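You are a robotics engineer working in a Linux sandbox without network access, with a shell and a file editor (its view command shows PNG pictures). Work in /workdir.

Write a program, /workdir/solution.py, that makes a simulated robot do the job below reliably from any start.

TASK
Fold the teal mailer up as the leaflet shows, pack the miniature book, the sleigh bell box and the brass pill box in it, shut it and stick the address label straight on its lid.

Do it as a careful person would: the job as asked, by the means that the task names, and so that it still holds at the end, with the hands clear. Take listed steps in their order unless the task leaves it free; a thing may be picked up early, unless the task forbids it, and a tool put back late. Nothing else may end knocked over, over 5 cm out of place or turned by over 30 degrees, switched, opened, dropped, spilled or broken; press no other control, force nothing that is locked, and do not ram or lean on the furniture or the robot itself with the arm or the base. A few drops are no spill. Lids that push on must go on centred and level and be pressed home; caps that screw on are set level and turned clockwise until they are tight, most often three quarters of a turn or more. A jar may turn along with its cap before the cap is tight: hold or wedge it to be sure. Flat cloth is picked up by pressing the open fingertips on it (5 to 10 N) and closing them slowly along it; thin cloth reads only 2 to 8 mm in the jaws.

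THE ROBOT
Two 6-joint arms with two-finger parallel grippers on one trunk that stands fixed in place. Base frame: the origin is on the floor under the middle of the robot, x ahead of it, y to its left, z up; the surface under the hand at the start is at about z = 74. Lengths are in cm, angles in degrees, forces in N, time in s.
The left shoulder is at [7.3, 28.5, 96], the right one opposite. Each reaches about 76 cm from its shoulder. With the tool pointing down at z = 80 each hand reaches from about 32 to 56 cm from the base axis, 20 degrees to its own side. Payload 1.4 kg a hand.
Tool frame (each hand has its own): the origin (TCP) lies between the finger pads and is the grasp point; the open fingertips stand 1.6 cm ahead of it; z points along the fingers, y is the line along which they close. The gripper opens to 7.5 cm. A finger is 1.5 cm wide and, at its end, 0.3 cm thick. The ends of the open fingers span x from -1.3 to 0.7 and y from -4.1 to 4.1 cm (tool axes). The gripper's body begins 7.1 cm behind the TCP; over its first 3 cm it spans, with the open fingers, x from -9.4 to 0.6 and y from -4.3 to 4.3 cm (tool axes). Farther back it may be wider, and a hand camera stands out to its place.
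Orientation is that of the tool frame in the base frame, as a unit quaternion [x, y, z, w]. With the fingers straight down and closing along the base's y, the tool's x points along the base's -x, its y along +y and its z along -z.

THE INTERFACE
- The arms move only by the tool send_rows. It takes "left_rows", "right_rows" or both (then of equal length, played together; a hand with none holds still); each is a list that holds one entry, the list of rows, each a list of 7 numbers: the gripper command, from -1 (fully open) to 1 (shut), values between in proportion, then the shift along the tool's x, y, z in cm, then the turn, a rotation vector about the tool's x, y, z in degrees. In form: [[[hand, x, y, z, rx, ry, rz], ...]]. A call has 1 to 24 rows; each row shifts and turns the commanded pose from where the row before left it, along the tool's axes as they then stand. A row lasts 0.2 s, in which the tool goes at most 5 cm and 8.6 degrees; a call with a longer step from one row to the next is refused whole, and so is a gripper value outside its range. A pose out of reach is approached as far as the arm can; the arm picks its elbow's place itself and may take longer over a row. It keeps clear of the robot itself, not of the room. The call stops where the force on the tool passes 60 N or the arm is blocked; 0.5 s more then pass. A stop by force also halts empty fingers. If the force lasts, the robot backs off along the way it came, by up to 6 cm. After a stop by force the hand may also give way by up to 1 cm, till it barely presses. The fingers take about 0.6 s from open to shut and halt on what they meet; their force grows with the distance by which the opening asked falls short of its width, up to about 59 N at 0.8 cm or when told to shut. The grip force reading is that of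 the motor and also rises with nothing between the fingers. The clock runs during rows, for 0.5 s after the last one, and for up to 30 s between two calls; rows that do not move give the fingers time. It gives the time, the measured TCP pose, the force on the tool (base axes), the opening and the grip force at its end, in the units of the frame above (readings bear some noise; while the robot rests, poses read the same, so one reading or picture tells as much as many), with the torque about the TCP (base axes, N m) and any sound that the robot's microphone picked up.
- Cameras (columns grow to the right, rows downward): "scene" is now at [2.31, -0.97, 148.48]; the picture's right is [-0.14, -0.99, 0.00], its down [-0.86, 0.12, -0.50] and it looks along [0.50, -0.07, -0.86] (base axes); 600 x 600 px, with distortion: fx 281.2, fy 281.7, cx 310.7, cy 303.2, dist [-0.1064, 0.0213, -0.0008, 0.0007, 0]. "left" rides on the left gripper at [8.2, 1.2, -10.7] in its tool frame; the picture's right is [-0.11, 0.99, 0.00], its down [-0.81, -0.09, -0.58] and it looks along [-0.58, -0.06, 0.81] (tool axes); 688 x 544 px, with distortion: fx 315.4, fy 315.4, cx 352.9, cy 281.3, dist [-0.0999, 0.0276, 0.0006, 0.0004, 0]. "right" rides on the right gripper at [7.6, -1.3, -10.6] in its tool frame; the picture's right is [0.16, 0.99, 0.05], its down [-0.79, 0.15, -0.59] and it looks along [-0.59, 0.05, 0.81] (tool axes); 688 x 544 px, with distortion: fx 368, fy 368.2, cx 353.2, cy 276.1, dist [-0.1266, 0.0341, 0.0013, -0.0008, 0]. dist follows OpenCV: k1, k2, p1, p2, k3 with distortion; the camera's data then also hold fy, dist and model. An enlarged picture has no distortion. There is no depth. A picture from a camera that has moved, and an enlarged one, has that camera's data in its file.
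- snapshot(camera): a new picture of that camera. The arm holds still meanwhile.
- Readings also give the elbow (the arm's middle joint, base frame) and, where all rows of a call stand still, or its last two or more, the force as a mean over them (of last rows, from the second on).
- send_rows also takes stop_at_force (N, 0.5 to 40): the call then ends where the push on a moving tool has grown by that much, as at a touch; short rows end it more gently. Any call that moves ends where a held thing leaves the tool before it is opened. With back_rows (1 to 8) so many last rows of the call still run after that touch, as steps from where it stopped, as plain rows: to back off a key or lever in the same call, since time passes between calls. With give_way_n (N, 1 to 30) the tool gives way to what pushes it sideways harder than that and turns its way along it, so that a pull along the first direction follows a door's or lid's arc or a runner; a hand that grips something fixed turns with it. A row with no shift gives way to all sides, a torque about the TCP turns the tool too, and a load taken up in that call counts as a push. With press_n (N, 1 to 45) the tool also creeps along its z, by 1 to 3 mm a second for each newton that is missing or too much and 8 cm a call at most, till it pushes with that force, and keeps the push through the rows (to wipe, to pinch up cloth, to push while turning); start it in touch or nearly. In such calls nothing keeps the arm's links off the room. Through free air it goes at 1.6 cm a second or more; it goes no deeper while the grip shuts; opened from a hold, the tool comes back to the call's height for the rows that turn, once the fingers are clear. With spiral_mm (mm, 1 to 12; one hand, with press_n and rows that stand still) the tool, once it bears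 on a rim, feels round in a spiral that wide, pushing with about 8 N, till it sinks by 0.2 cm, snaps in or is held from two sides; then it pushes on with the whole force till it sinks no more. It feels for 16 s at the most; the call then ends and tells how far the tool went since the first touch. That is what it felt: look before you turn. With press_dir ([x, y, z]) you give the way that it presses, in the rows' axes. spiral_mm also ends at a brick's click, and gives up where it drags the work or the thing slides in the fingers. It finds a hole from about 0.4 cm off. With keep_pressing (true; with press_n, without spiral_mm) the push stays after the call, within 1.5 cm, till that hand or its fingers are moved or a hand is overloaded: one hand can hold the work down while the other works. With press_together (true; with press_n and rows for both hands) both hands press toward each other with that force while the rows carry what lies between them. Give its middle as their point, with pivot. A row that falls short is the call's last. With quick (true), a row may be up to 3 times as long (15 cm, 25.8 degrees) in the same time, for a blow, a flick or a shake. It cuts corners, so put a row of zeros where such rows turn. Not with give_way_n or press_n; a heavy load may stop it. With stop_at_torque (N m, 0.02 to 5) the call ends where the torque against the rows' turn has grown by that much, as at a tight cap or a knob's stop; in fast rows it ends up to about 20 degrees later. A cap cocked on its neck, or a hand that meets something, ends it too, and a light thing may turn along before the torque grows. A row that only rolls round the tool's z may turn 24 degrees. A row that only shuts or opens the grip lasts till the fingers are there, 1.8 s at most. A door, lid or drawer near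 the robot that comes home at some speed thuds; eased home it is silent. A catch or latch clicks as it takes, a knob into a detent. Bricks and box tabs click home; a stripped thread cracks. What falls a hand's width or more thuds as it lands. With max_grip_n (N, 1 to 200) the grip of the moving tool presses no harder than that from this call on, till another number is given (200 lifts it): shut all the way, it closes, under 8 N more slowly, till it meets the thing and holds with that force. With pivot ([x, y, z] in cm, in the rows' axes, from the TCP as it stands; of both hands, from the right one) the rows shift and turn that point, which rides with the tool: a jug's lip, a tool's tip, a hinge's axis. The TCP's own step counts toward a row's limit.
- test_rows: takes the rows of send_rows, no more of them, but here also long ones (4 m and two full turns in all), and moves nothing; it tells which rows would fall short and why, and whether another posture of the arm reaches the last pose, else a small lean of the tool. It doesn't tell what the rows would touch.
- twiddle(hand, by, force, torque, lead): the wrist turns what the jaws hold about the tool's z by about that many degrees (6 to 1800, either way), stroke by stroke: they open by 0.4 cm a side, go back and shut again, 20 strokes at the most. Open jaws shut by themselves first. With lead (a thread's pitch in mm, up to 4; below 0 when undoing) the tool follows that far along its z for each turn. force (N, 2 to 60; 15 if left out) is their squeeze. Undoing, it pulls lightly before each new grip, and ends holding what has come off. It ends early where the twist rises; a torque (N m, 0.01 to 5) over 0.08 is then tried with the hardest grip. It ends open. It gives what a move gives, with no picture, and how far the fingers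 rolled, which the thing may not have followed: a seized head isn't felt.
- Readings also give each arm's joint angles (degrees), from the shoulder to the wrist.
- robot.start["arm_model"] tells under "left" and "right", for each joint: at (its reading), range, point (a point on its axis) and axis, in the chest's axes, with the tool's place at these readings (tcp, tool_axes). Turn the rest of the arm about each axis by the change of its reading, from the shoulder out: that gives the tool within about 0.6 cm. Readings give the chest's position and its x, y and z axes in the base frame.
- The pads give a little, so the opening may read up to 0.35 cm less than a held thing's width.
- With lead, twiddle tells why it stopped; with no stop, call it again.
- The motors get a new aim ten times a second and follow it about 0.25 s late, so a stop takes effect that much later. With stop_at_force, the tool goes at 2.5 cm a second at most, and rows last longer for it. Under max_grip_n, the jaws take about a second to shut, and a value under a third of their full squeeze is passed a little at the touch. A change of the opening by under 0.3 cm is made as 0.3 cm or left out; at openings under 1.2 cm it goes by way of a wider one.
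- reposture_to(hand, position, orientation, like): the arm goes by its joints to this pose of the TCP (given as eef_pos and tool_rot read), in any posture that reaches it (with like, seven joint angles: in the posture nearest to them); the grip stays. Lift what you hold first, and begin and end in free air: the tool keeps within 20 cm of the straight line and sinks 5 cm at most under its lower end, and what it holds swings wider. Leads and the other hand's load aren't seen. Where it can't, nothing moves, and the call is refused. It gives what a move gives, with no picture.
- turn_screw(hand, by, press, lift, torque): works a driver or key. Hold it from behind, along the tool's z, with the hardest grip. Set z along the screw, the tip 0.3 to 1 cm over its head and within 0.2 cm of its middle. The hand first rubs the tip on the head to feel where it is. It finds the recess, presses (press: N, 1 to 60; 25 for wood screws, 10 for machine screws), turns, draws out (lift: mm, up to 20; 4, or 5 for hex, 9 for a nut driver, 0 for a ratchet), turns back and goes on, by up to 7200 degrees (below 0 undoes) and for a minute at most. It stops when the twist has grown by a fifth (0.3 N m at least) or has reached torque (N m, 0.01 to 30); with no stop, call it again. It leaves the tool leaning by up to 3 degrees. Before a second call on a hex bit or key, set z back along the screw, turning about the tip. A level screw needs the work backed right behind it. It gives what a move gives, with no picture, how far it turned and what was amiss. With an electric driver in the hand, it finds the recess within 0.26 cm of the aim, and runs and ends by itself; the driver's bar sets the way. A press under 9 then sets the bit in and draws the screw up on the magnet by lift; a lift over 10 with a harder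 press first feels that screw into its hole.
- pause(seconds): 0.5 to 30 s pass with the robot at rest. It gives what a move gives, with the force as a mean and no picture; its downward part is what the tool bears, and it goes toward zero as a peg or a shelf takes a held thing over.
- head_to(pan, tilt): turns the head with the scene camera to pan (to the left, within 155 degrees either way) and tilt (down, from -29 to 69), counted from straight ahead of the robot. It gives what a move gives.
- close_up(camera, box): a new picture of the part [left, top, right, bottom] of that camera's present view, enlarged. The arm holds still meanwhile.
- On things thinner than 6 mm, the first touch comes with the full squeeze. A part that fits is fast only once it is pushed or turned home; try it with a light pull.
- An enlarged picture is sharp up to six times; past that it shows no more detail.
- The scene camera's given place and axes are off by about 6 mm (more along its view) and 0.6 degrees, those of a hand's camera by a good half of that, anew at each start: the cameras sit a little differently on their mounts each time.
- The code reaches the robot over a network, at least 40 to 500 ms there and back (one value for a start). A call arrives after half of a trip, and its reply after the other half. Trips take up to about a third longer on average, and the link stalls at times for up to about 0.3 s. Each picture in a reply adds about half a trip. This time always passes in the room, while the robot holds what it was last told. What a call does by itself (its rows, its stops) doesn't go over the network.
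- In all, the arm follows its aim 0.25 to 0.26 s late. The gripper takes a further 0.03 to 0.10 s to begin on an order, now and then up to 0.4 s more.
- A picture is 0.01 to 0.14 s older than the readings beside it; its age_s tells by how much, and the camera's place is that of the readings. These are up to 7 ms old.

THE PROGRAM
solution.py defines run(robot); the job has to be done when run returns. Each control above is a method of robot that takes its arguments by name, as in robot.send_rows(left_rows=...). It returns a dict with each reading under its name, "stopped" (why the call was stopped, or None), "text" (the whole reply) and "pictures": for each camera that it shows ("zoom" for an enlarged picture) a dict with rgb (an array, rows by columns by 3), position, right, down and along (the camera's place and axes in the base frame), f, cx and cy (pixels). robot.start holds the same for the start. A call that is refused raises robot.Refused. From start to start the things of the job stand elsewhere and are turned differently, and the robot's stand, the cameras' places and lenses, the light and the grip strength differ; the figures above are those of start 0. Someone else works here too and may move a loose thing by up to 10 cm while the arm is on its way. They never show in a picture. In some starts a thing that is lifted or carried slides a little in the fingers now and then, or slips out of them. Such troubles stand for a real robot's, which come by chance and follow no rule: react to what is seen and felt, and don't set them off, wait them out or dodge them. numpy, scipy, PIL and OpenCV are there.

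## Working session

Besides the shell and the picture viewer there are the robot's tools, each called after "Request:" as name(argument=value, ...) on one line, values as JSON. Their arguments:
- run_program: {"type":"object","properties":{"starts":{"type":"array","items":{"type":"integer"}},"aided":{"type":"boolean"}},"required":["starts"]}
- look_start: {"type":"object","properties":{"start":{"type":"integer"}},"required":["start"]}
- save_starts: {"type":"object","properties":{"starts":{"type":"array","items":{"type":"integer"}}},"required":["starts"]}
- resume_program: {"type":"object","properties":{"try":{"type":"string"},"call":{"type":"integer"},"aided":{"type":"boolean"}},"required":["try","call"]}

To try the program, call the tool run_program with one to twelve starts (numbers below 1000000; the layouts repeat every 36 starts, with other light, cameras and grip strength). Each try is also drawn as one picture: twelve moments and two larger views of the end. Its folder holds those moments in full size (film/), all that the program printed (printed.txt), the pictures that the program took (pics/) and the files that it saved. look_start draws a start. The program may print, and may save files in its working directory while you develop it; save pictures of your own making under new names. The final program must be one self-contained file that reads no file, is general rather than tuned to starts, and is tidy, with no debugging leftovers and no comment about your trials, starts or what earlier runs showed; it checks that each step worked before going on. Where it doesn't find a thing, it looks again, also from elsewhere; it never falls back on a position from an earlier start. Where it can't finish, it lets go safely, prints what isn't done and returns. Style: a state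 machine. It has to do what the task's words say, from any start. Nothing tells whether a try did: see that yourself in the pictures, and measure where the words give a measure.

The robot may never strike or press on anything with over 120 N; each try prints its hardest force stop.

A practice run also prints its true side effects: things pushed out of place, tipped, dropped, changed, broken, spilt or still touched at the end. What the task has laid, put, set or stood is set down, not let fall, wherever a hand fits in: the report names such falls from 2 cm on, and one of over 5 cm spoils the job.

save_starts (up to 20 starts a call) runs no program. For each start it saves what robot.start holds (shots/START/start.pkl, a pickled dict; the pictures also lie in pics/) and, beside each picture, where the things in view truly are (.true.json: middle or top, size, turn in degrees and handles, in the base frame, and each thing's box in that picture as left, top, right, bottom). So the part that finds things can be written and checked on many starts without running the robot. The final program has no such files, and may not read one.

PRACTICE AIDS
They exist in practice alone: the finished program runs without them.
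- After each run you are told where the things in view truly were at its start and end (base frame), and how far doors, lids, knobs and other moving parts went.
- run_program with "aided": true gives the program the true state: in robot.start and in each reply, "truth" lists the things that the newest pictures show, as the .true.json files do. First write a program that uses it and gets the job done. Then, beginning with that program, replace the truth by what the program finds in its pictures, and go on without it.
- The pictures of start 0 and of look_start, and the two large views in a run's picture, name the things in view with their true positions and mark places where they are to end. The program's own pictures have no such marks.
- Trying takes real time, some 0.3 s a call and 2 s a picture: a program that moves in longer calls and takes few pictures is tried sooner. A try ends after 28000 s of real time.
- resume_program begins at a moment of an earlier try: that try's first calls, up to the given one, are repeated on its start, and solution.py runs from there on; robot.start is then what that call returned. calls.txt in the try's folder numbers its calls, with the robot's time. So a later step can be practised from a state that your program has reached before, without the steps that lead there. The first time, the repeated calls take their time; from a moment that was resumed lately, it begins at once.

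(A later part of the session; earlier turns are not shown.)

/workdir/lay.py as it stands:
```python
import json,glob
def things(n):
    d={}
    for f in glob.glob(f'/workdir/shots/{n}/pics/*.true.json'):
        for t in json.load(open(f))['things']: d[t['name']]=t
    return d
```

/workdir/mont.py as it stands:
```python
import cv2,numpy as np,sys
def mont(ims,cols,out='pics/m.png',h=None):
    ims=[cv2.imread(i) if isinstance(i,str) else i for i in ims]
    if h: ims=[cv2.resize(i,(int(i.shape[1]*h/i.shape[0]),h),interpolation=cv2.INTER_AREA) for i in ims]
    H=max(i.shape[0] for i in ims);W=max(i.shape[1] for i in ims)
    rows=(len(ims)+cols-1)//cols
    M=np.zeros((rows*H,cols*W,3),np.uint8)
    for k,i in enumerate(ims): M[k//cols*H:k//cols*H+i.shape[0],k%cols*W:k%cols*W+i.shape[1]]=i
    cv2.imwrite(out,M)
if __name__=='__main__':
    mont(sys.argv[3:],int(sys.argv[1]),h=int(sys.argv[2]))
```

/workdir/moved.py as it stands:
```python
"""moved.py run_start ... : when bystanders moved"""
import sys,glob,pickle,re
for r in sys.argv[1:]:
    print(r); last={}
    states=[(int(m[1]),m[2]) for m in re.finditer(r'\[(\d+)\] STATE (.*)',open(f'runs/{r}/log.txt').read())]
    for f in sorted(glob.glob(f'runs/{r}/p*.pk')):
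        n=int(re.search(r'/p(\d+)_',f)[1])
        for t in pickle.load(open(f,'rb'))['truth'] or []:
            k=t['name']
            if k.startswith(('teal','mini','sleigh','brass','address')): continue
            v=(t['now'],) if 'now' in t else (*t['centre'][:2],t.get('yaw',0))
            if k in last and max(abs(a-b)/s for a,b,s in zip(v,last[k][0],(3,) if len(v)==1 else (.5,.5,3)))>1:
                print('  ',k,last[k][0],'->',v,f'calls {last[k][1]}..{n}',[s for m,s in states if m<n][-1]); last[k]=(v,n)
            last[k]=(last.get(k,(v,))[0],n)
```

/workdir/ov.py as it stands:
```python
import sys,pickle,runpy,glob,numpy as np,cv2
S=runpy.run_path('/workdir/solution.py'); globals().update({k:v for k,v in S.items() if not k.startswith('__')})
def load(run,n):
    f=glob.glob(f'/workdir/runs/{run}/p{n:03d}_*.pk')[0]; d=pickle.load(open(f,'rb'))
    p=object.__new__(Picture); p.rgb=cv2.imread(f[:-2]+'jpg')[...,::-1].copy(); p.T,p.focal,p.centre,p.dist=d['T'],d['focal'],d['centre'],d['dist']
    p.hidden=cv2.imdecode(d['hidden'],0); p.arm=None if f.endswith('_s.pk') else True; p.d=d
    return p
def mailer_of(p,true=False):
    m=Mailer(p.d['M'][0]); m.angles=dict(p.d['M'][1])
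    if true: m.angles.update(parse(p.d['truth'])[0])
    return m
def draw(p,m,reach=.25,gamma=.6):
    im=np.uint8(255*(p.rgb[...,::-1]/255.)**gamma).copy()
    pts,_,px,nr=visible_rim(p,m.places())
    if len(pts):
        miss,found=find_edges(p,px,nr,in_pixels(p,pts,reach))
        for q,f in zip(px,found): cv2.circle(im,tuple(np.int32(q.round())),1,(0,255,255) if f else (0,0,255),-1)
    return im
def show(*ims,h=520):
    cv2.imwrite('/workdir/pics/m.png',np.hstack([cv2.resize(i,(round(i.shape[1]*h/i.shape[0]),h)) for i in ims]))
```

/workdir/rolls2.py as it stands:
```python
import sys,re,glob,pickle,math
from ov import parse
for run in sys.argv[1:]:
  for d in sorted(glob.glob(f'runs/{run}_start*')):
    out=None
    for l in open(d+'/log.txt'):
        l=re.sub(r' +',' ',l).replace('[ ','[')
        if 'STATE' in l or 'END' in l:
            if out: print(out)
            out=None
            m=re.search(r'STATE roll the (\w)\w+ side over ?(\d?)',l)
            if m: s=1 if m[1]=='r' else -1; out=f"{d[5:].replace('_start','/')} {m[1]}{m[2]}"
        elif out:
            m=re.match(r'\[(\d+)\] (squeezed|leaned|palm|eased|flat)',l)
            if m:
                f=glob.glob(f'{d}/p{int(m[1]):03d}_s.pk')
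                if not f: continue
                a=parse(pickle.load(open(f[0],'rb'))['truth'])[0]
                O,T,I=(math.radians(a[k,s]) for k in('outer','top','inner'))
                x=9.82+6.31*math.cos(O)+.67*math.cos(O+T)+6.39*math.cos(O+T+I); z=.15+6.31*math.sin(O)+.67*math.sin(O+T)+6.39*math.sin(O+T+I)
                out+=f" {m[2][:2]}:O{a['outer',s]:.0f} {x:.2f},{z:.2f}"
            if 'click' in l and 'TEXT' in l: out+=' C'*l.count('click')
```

```bash
cd /workdir; python3 rolls2.py 116 | grep -E "/24 l|/26 r |/22 l" | sed 's/O90 //g' | cut -c1-200; ./ly 116_start24 367 412 200 | grep -E "rolling|135|low|squee|palm" | cut -c1-150;  ./ly 116_start26 225 392 200 | grep -vE "tipshift|pin before|shut |leaned|sight" | cut -c1-170; python3 moved.py 116_start26 116_start61 116_start24 116_start23| cut -c1-150
```

```text
116/22 l sq:8.89,0.31 sq:9.20,0.28 le:9.20,0.30 pa:9.19,0.23 C C le:9.19,0.19 pa:9.20,0.16
116/24 l sq:9.20,0.31 le:9.19,0.30 pa:9.19,0.29 le:9.19,0.30 pa:9.20,0.29 le:9.20,0.30 pa:9.20,0.29 le:9.19,0.31 pa:9.20,0.29
116/24 l1 sq:9.20,0.31 le:9.20,0.31 pa:9.20,0.30 le:9.20,0.31 pa:9.20,0.30 le:9.20,0.30 C C pa:9.20,0.18
116/26 r sq:9.19,0.31 le:9.18,0.31 pa:9.19,0.32 le:9.19,0.30 pa:9.19,0.31 le:9.20,0.28 pa:9.19,0.29 le:9.19,0.30 pa:9.20,0.29
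[380] rolling Ol=74 Tl=37 Il=82 FEl=98 Tr=81 Ir=98 @39.9,-0.5,-90 | [-9.2 -0.3 5.4] [-1.1 -2.1 -0.9] 3.61
[382] 135 Tl=12 Il=108 FEl=114 Tr=81 Ir=98 @39.9,-0.5,-90 | [-8.3 -0.4 5.3] [1. 3.6 -9.8] 3.21
[384] low Tl=62 Tr=81 Ir=98 @39.9,-0.5,-90 | [-8.3 -0.7 0.4] [-1.2 -1. 1. ] 3.61
[386] squeezed Tl=69 Il=111 Tr=81 Ir=98 @39.9,-0.5,-90 | [-9.3 -0.7 0.4] [-2. -1. 3.2] 0.88
[393] palm 14 [-9.4 -4. 6.8] Tl=70 Il=110 Tr=81 Ir=98 @39.9,-0.5,-90 | [-9.3 2.5 0.9] [1.1 10.6 -19.8] 0.88
[399] palm 22 [-9.5 -4.3 6.2] Tl=71 Il=109 Tr=81 Ir=98 @39.9,-0.5,-90 | [-9.5 2.2 0.4] [0.5 10.4 -25.2] 0.88
[405] palm 28 [-9.5 -4.4 5.9] Tl=70 Il=110 Tr=81 Ir=98 @39.9,-0.5,-90 | [-9.6 2.1 0.1] [0.4 11.5 -30.5] 0.88
[411] palm 32 [-9.5 -4.4 5.8] Tl=70 Il=110 Tr=81 Ir=98 @39.9,-0.5,-90 | [-9.5 2.1 0. ] [0.2 11.9 -33.7] 0.86
[229] ear 5 front=74 back=71 FEr=98 BEr=157 Wr=3 @41.5,-5.3,-91 | [6. 4.7 1.6] [-2.1 1.8 -0.7] 0.0
[235] LOOK [42.2 -4.9] -90.8 front=73 back=71 FEr=98 BEr=93 569/593 back:0/3 @41.5,-5.4,-91
[236] STATE fold the left ears in 
[237] LOOK [42.2 -4.9] -90.8 FEl=-1 BEl=0 570/593 @41.5,-5.4,-91
[255] pinned | [2.9 -1.8 -0.8] [0.2 0.2 -25.8] 5.04
[259] ear 5 front=74 back=69 FEl=170 FEr=98 @42.0,5.2,-81 | [-5.9 -4.7 1.6] [-1.3 -1.2 0.7] 0.0
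[265] ear -10 front=74 back=72 FEl=100 Wl=59 FEr=97 @43.0,4.2,-87 | [-6. 12.3 11.8] [5.3 -3.3 -14.3] 0.0
[271] LOOK [43.4 4.9] -86.1 front=73 back=79 FEl=102 BEl=-1 488/565 back:0/14 @42.7,4.5,-86
[272] STATE fold the left ears in 1
[273] LOOK [43.4 4.9] -86.1 FEl=102 BEl=-1 487/565 @42.7,4.5,-86
[291] pinned | [2.9 -1.5 -0.8] [0.1 -0.2 -25.2] 5.04
[295] ear -10 front=73 back=72 FEl=100 BEl=160 Wl=33 FEr=97 @42.5,6.0,-81 | [-5.5 4.6 1.5] [-0.2 0.6 0.1] 0.0
[301] LOOK [43.2 6.4] -81.0 front=73 back=73 FEl=102 BEl=95 506/585 back:0/12 @42.5,6.0,-81
[302] STATE make room for the right side 
[313] STATE bend the right side up 
[314] LOOK [42.7 1.5] -90.2 Or=-2 Tr=3 Ir=2 501/572 @42.0,1.2,-90
[322] under front=70 back=72 Ol=3 FEl=100 FEr=97 @41.4,1.4,-90 tilt5 | [22. -0.3 0.7] [0.5 -0.1 0.6] 0.0
[325] bent front=72 back=72 FEl=100 Or=85 Tr=6 Ir=6 FEr=97 Wr=3 @41.3,2.0,-88 | [9.3 0. 10.6] [-0.2 -1. 0.4] 0.0
[330] LOOK [42.2 1.9] -89.2 Or=39 Tr=1 Ir=4 467/531 @41.5,1.5,-90
[331] STATE roll the right side over 
[332] LOOK [42.2 1.9] -89.2 FEl=102 BEl=95 FEr=98 BEr=92 465/531 @41.5,1.5,-90
[333] LOOK [42.2 1.9] -89.2 front=71 back=72 463/532 back:1/10 @41.5,1.5,-90
[337] pressed 17 0.0 back=78 FEl=99 BEl=98 Wl=32 FEr=97 @41.4,1.6,-90 | [-7.4 -0.5 5.6] [-1.7 -0.3 -15.4] 3.82
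[340] LOOK [42.2 2. ] -89.6 front=86 back=78 475/612 back:8/36 @41.4,1.6,-90
[342] pressed 24 -0.4 back=85 FEl=98 BEl=98 Wl=31 @41.4,1.6,-90 | [-7.5 -0.9 5.1] [-4.1 -0.2 -22.1] 2.93
[345] LOOK [42.2 2. ] -89.5 front=88 back=86 453/583 back:7/37 @41.4,1.6,-90
[350] rolling FEl=107 BEl=104 Wl=29 Or=71 Tr=79 Ir=32 Wr=3 @41.4,2.4,-90 | [9. -0.1 5.6] [1.2 -1.1 -2. ] 3.74
[352] 135 FEl=108 BEl=107 Wl=17 Tr=34 BEr=120 @41.4,2.5,-90 | [7.7 -0.1 5.5] [0.9 2.6 -8. ] 3.1
[354] low FEl=115 BEl=114 Wl=10 Tr=42 Ir=79 BEr=118 Wr=-3 @43.1,3.7,-81 | [6.5 2.5 5.3] [-1. 4.3 -16.9] 3.65
[356] squeezed FEl=114 BEl=110 Wl=13 Tr=69 Ir=111 @42.6,3.4,-84 | [7.9 1.1 2.5] [1.5 -0.5 -4.2] 0.98
[363] palm 14 [8.5 -4.3 7.2] FEl=114 BEl=111 Wl=12 Tr=68 Ir=112 @42.7,3.4,-83 | [7.8 2.1 1.3] [0.9 12.7 -21.3] 1.03
[369] palm 22 [8.7 -4.5 6.6] FEl=114 BEl=111 Wl=12 Tr=69 Ir=111 @42.7,3.4,-83 | [8.1 1.7 0.5] [1.1 13.3 -27.3] 0.94
[375] palm 28 [8.8 -4.6 6.2] FEl=114 BEl=111 Wl=13 Tr=71 Ir=109 @42.7,3.4,-83 | [8.2 1.8 0.3] [1.5 13. -31.3] 1.06
[381] palm 32 [8.8 -4.6 6.2] FEl=114 BEl=111 Wl=13 Tr=71 Ir=109 @42.7,3.4,-83 | [8.3 1.7 0.2] [1.1 14.7 -35.8] 0.91
[382] TEXT ['stopped in row 5 (right hand): the force on the tool passed its limit at 60 N (the readings are from after the stop); the commanded pose is now the measured 
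[382] TROUBLE ['first_side:1613', 'roll_side:1601', 'move:450', 'follow:473'] a move was cut short (stopped in row 5 (right hand): the force on the tool passed its limit 
[388] STATE make room for the right side 
[390] STATE bend the right side up 
[391] LOOK [43.6 3.9] -87.8 Or=89 Tr=20 Ir=96 305/469 Or:0/1 Tr:0/1 @42.9,3.5,-88
[392] STATE roll the right side over 1
116_start26
   mailing carton left flap (7.0,) -> (10.2,) calls 186..200 raise the back wall 
   mailing carton left flap (10.2,) -> (-27.1,) calls 247..265 fold the left ears in 
   mailing carton back flap (4.0,) -> (0.7,) calls 247..271 fold the left ears in 
   mailing carton back flap (0.7,) -> (-6.8,) calls 283..301 fold the left ears in 1
   mailing carton left flap (-27.1,) -> (-18.6,) calls 265..398 roll the right side over 1
   order tray (40.1, -42.6, -171.0) -> (39.5, -42.4, -167.0) calls 656..678 pack the sleigh bell box 
116_start61
   mailing carton back flap (4.0,) -> (-3.6,) calls 261..285 fold the left ears in 
   mailing carton right flap (5.0,) -> (-2.5,) calls 317..365 set the left ears again 
116_start24
   order tray (39.0, -33.8, -10.0) -> (39.9, -34.1, -9.0) calls 521..524 pack the book 
116_start23
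```

```bash
cd /workdir; grep -E "carton|goal" runs/116_start26/log.txt | cut -c1-200 | head -8; grep -E "carton|goal" runs/116_start61/log.txt | cut -c1-200| head -8; grep -E "carton|goal" runs/116_start8/log.txt | cut -c1-200| head -4; python3 mont.py 4 450 runs/116_start26/p008_s.jpg runs/116_start26/p265_s.jpg runs/116_start61/p008_s.jpg $(ls runs/116_start61/p34[2-9]_s.jpg | head -1)
```

```text
[8] {'tray': (array([ 41. , -42.2]), 10), 'carton': (array([60.1, 25.2]), -155)} 0.7 [(40.1, -42.6, 75.5, -171.0, 0)]
[76] goal [39.5 -3. ] -90.0
[203] goal [41.83 -5.  ] -90.0
[238] goal [42.25  6.01] -81.0
[274] goal [43.    6.28] -81.0
[303] goal [43.   1.2] -90.0
[389] goal [43.    3.13] -90.0
[410] goal [41.71 -0.37] -90.0
[8] {'tray': (array([ 41.4, -33.6]), 15), 'carton': (array([54.9, 36.2]), -170)} 0.73 [(41.4, -33.1, 73.8, -166.0, 0)]
[76] goal [39.5   4.38] -90.0
[216] goal [40.5   4.25] -90.0
[252] goal [40.64  3.56] -99.0
[287] goal [40.8   6.82] -87.0
[367] goal [40.79 -8.  ] -90.0
[427] goal [41.53  0.  ] -93.0
[510] goal [41.84 -2.02] -90.0
[8] {'tray': (array([ 48.1, -35.7]), 45), 'carton': (array([66.2, 24.4]), -20)} 0.58 [(47.8, -35.5, 74.3, -132.0, 0)]
[76] goal [39.5   2.39] -90.0
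[200] goal [40.5   1.84] -90.0
[236] goal [40.5   2.04] -84.0
```

View /workdir/pics/m.png

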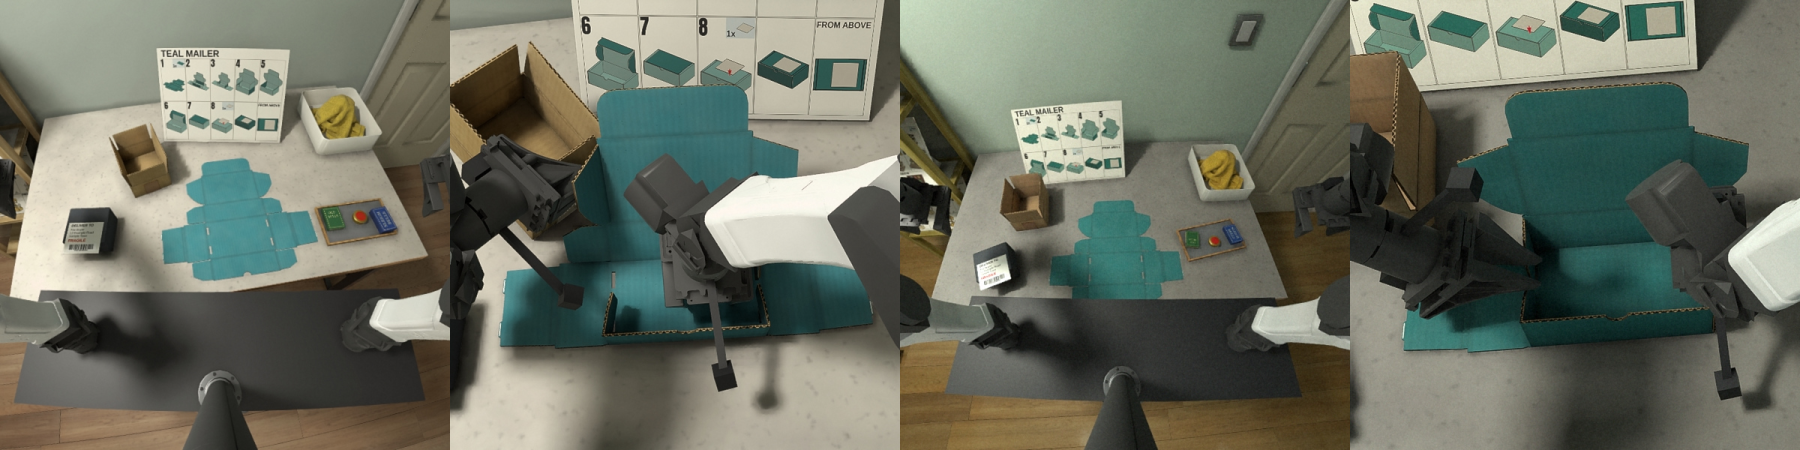

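```bash
cd /workdir; cat all.py; cat dry.py 2>/dev/null | head -120
```

```text
"""all.py layouts [first last] : kinematic run of the whole chain on the true layouts"""
from dry import *
import dry,grid
from lay import things
worst=grid.worst; _c=grid._clear
def clear3(Ts,ops,real=True):
    r=_c(Ts,ops,real)
    if real:
        for n in HANDS:
            a,t=spheres(n,Ts[n],ops[n])
            for k,b in S.JOB.fixtures.items():
                d=Boxes([b]).gaps(a[:,:3])-a[:,3]
                if d.min()<r.get('fix',(99,))[0]: r['fix']=(d.min(),n[0]+t[d.argmin()]+'/'+k)
    return r
grid._clear=clear3
def world(n):
    T=things(n); M=T['teal mailer']; dz=74-(M['centre'][2]-.15)
    P=lambda t,z=None:pose(turn(Z,t['yaw']),(*t['centre'][:2],t['centre'][2]+dz if z is None else z))
    j,r=setup(*M['centre'][:2],M['yaw']); r.quiet=True
    s=pickle.load(open(f'shots/{n}/start.pkl','rb')); p=Picture(s['pictures']['scene']); z=74-dz
    for h in HANDS: p.hide(Arm(s,h).solids())
    if 'address label' in T: j.label=P(T['address label'])
    else: j.label=pose(p=dz*Z)@match_label(p,pose(p=(42,28,z+7.5)),36,.4,range(-180,1,10))[0]
    j.fixtures['feeder']=j.label,np.vstack([FEEDER,LABEL])
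    if 'order tray' in T: t=T['order tray']; j.fixtures['tray']=P(t,74),block(*[(-a/2,a/2) for a in t['size'][:2]],(0,2.4))
    C,m=find_carton(p,pose(p=(64,34,z)))
    if m>.45: j.fixtures['carton']=pose(p=dz*Z)@C,CARTON
    for a in j.arms.values(): a.pushing=lambda a=a:a.push
    j.is_shut=lambda:(j.swing({j.rig.right: j.station((13.5,-2,5),sided(1,45,0,180),OPEN)}),j.withdraw(1))
    j.find_label=lambda p:True; j.rig.picture=lambda *a,**k:None
    return j,r
def peel(j):
    arm=j.rig.left; at=partial(j.on_label,j.label); j.plan_pinch([j.mailer.T]); j.swing({arm:at(-6,3,4.)})
    j.rig.move({arm:[at(-5,-1.8,4.),at(-3.2,-1.8,4.),at(-2.4,.3,4.),at(-1.8,.35),at(-4,9)]}); j.label_on_lid=lambda:j.mailer.T@ON_LID
W,E,R1,B=grid.W,grid.E,grid.R1,grid.B
AFTER={'crease the':dict(front=22),'raise the front':dict(front=82),"lid's wing":dict(Wr=27),'back wall':dict(W,Wr=5),'right ears':dict(FEr=92,BEr=92),'left ears in':dict(E,front=82,back=81),'right side up':dict(Or=40),'left side up':dict(Ol=40),'right side over':R1,'left side over':B,'right wing':dict(Wr=95),'left wing':dict(Wl=95),'tuck':dict(tuck=51),'lower':dict(lid=35)}
if __name__=='__main__':
  for n in eval(sys.argv[1]):
    j,r=world(n); st_=j.states(); out=[]; goals=[]
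    for k,(name,state) in enumerate(st_.items()):
        if k<4: continue
        worst.clear(); e=''
        moving=any(w in name for w in('ready','square','room','turn the'))
        if moving or len(sys.argv)<3 or any(w in name for w in sys.argv[2].split(',')):
          try:
            if name=='pack the book': grid.stow(j)
            elif name.startswith('peel'): peel(j)
            elif not name.startswith('pack'): state.action()
          except Trouble as t:
            e=f'X{[f.lineno for f in traceback.extract_tb(t.__traceback__) if f.name not in("move","follow","swing","work","both")][-1]} '+str(t)[4]+str(t)[str(t).find('['):-1].replace('.','').replace('  ',' ')+' '
            w=dict(worst); j.rest(*j.arms.values()); worst.clear(); worst.update(w)
        e+=' '.join(f'{k}={v[0]:.1f}({v[1] if k!="joint" else v[1][0]}:{v[2]})' for k,v in worst.items() if v[0]<{'joint':0,'card':-.2 if name not in('lower the lid','shut the lid') else -2,'table':.3,'hh':2 if name!='shut the lid' else 1,'chest':2.2,'fix':.3 if 'peel' not in name else -.8}[k])
        if e: out.append(f'   {name[-16:]}: {e}')
        for key,a in AFTER.items():
            if key in name and not moving: j.mailer.angles.update({m:v for m in NAMES for k,v in a.items() if k in (nm(m),nm(m)[:-1])})
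        if moving: goals.append(f'({j.mailer.T[0,3]:.0f},{j.mailer.T[1,3]:.0f},{rotvec(j.mailer.T)[2]:.0f})')
    print(n,*goals); print('\n'.join(out),end='\n'*bool(out),flush=True)
"""dry.py state[,state..] [x y yaw] [angles-dict] : kinematic dry run with clearances"""
import sys,pickle,numpy as np,traceback,types
from scipy.spatial.distance import cdist
S=types.ModuleType('S'); sys.modules['S']=S; exec(compile(open('/workdir/solution.py').read(),'solution.py','exec'),S.__dict__)
from S import *
st=pickle.load(open('/workdir/shots/15/start.pkl','rb'))
KIN={n:Kinematics(st,n) for n in HANDS}
def line(a,b,r,n): return [[*p,r] for p in np.linspace(a,b,n)]
def spheres(name,T,opening):
    out=[];tags=[]
    def add(tag,l): out.extend(l); tags.extend([tag]*len(l))
    for s in (-1,1):
        for d,w,t in ((.15,1.0,.25),(.8,1.6,.3),(1.6,2.2,.4),(2.3,2.8,.5),(3,3.4,.65),(4,4.5,1.0),(5,6,1.4),(6,8.5,1.8)):
            add('fing',line((.62-t/2,s*(opening+t)/2,1.6-d),(.62-w+t/2,s*(opening+t)/2,1.6-d),t/2,int(w)+1))
        add('carr',line((-.5,s*(opening/2+1),-6),(-8.3,s*(opening/2+1),-6),1.1,6))
    for y in (-3,-1,1,3): add('body',line((-.7,y,-8.2),(-8.1,y,-8.2),1.3,5))
    add('motor',line((-4.4,0,-11),(-4.4,0,-16.6),3,4))
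    cy=1.3 if name=='left' else -1.3
    add('stalk',line((-1,0,-11.5),(7,cy,-13),.9,6)); add('cam',[[8.8,cy,-11.7,1.9]])
    a=np.array(out); a[:,:3]=apply(T,a[:,:3]); out=list(a)
    q,_=KIN[name].solve(T); _,P,A=KIN[name].chain(q)
    add('j5',line(P[4],P[4]-A[4]*4.5,3,3)); add('neck',line(P[3],P[4]-A[4]*4,3,3)); add('fore',line(P[2],P[3],3.5,10)); add('upper',line(P[1]+.4*(P[2]-P[1]),P[2],3.5,6))
    return np.array(out),np.array(tags)
def clear(Ts,ops,real=True):
    sp={n:spheres(n,Ts[n],ops[n]) for n in HANDS}; (a,ta),(b,tb)=sp['left'],sp['right']
    D=cdist(a[:,:3],b[:,:3])-a[:,3:]-b[:,3]; i,j=np.unravel_index(D.argmin(),D.shape); r={'hh':(D[i,j],ta[i]+'/'+tb[j])}
    c=np.vstack([a,b]); t=np.r_[np.char.add('L',ta),np.char.add('R',tb)]
    d=np.linalg.norm(c[:,:3]-np.clip(c[:,:3],[-12,-42,79],[15,42,84]),axis=1)-c[:,3]; r['chest']=(d.min(),t[d.argmin()])
    nf=np.array([x[1:]!='fing' for x in t])
    r['joint']=min((KIN[n].solve(Ts[n])[1],n[0]+str(KIN[n].solve(Ts[n])[0].round().astype(int))) for n in HANDS)
    if not real: return r
    d=np.where(nf,c[:,2]-c[:,3]-74,99); r['table']=(d.min(),t[d.argmin()])
    best=(99,'')
    m=S.JOB.mailer
    for name,P in zip(NAMES,m.places()):
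        p=apply(inv(P),c[:,:3]); o=np.array(PANELS[name][3],np.float32)
        near=np.flatnonzero(nf&(abs(p[:,2]-.15)<c[:,3]+2))
        for k in near:
            d=np.hypot(max(0,-cv2.pointPolygonTest(o,(float(p[k,0]),float(p[k,1])),True)),p[k,2]-.15)-c[k,3]
            if d<best[0]: best=(d,t[k]+'/'+nm(name))
    r['card']=best
    return r
AIMS={n:[] for n in HANDS}; _row=Rig.row
def row(arm,*a):
    r=_row(arm,*a); AIMS[arm.name].append(arm.aim); return r
Rig.row=staticmethod(row)
class Fake:
    Refused=ValueError
    def __init__(s):
        s.start=st; s.T={n:pose(Rotation.from_quat(st[n+'_tool_rot']).as_matrix(),st[n+'_eef_pos']) for n in HANDS}; s.o={n:7.5 for n in HANDS}; s.t=0; s.quiet=False
    def reply(s):
        r={'text':'','stopped':None,'pictures':{},'clock':s.t}
        for n in HANDS:
            arm=getattr(S.JOB.rig,n); T=arm.aim
            r.update({n+'_eef_pos':T[:3,3],n+'_tool_rot':Rotation.from_matrix(T[:3,:3]).as_quat(),n+'_opening':max(s.o[n],.25),n+'_contact_force':[0,0,0],n+'_gripper_force':0})
        return r
    def reposture_to(s,**k): return s.reply()
    def pause(s,seconds): s.t+=seconds; return s.reply()
    def send_rows(s,left_rows=None,right_rows=None,**k):
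        rows={n:r[0] for n,r in (('left',left_rows),('right',right_rows)) if r}; worst={}; N=len(next(iter(rows.values())))
        for i in range(N):
            for n in rows:
                r=rows[n][i]; s.T[n]=s.T[n]@pose(turn(r[4:],1),r[1:4]); s.o[n]=(1-r[0])*3.75
            if (N-1-i)%2==0:
              real={n:AIMS[n][i-N] if n in rows else getattr(S.JOB.rig,n).aim for n in HANDS}
              for k,v in [*clear(real,s.o).items(),*[(k,(v[0],'cmd '+v[1])) for k,v in clear(s.T,s.o,False).items()]]: worst[k]=min(worst.get(k,v),v)
        s.t+=N*.2+.7
        fr=[f for f in traceback.extract_stack() if f.filename=='solution.py' and f.name not in('move','follow','swing')]
        bad=' '.join(f'{k}={v[0]:.1f}({v[1]})' for k,v in worst.items() if v[0]<{'joint':8,'card':.3,'table':1}.get(k,2.5))
        if bad and not s.quiet: print('>'.join(f'{f.name}:{f.lineno}' for f in fr),bad)
        return s.reply()
def setup(x=40,y=0,yaw=-90,angles={}):
    S.log=lambda *a:None; r=Fake(); j=S.JOB=Job(r); j.mailer=Mailer(pose(turn(Z,yaw),(x,y,74))); j.dry=True
    j.mailer.angles.update({n:v for n in NAMES for k,v in angles.items() if k in (nm(n),nm(n)[:-1])})
    r.quiet=True; j.rest(*j.arms.values()); r.quiet=False
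    j.shut=lambda arm,st,f,speed=10:(j.rig.move({arm:st},speed),.3)[1]
    for f in ('peek','look','feel','sight'): setattr(j,f,lambda *a,**k:None)
    return j,r
if __name__=='__main__':
    a=sys.argv; j,r=setup(*map(float,a[2:5]),angles=eval('dict('+a[5]+')') if len(a)>5 else {})
    for s in a[1].split(','):
        print('--',s)
        try: eval('j.'+s+('' if '(' in s else '()'))
        except Trouble as e: print([f.lineno for f in traceback.extract_tb(e.__traceback__)][2:-1],e)
    print('time',round(r.t))
```

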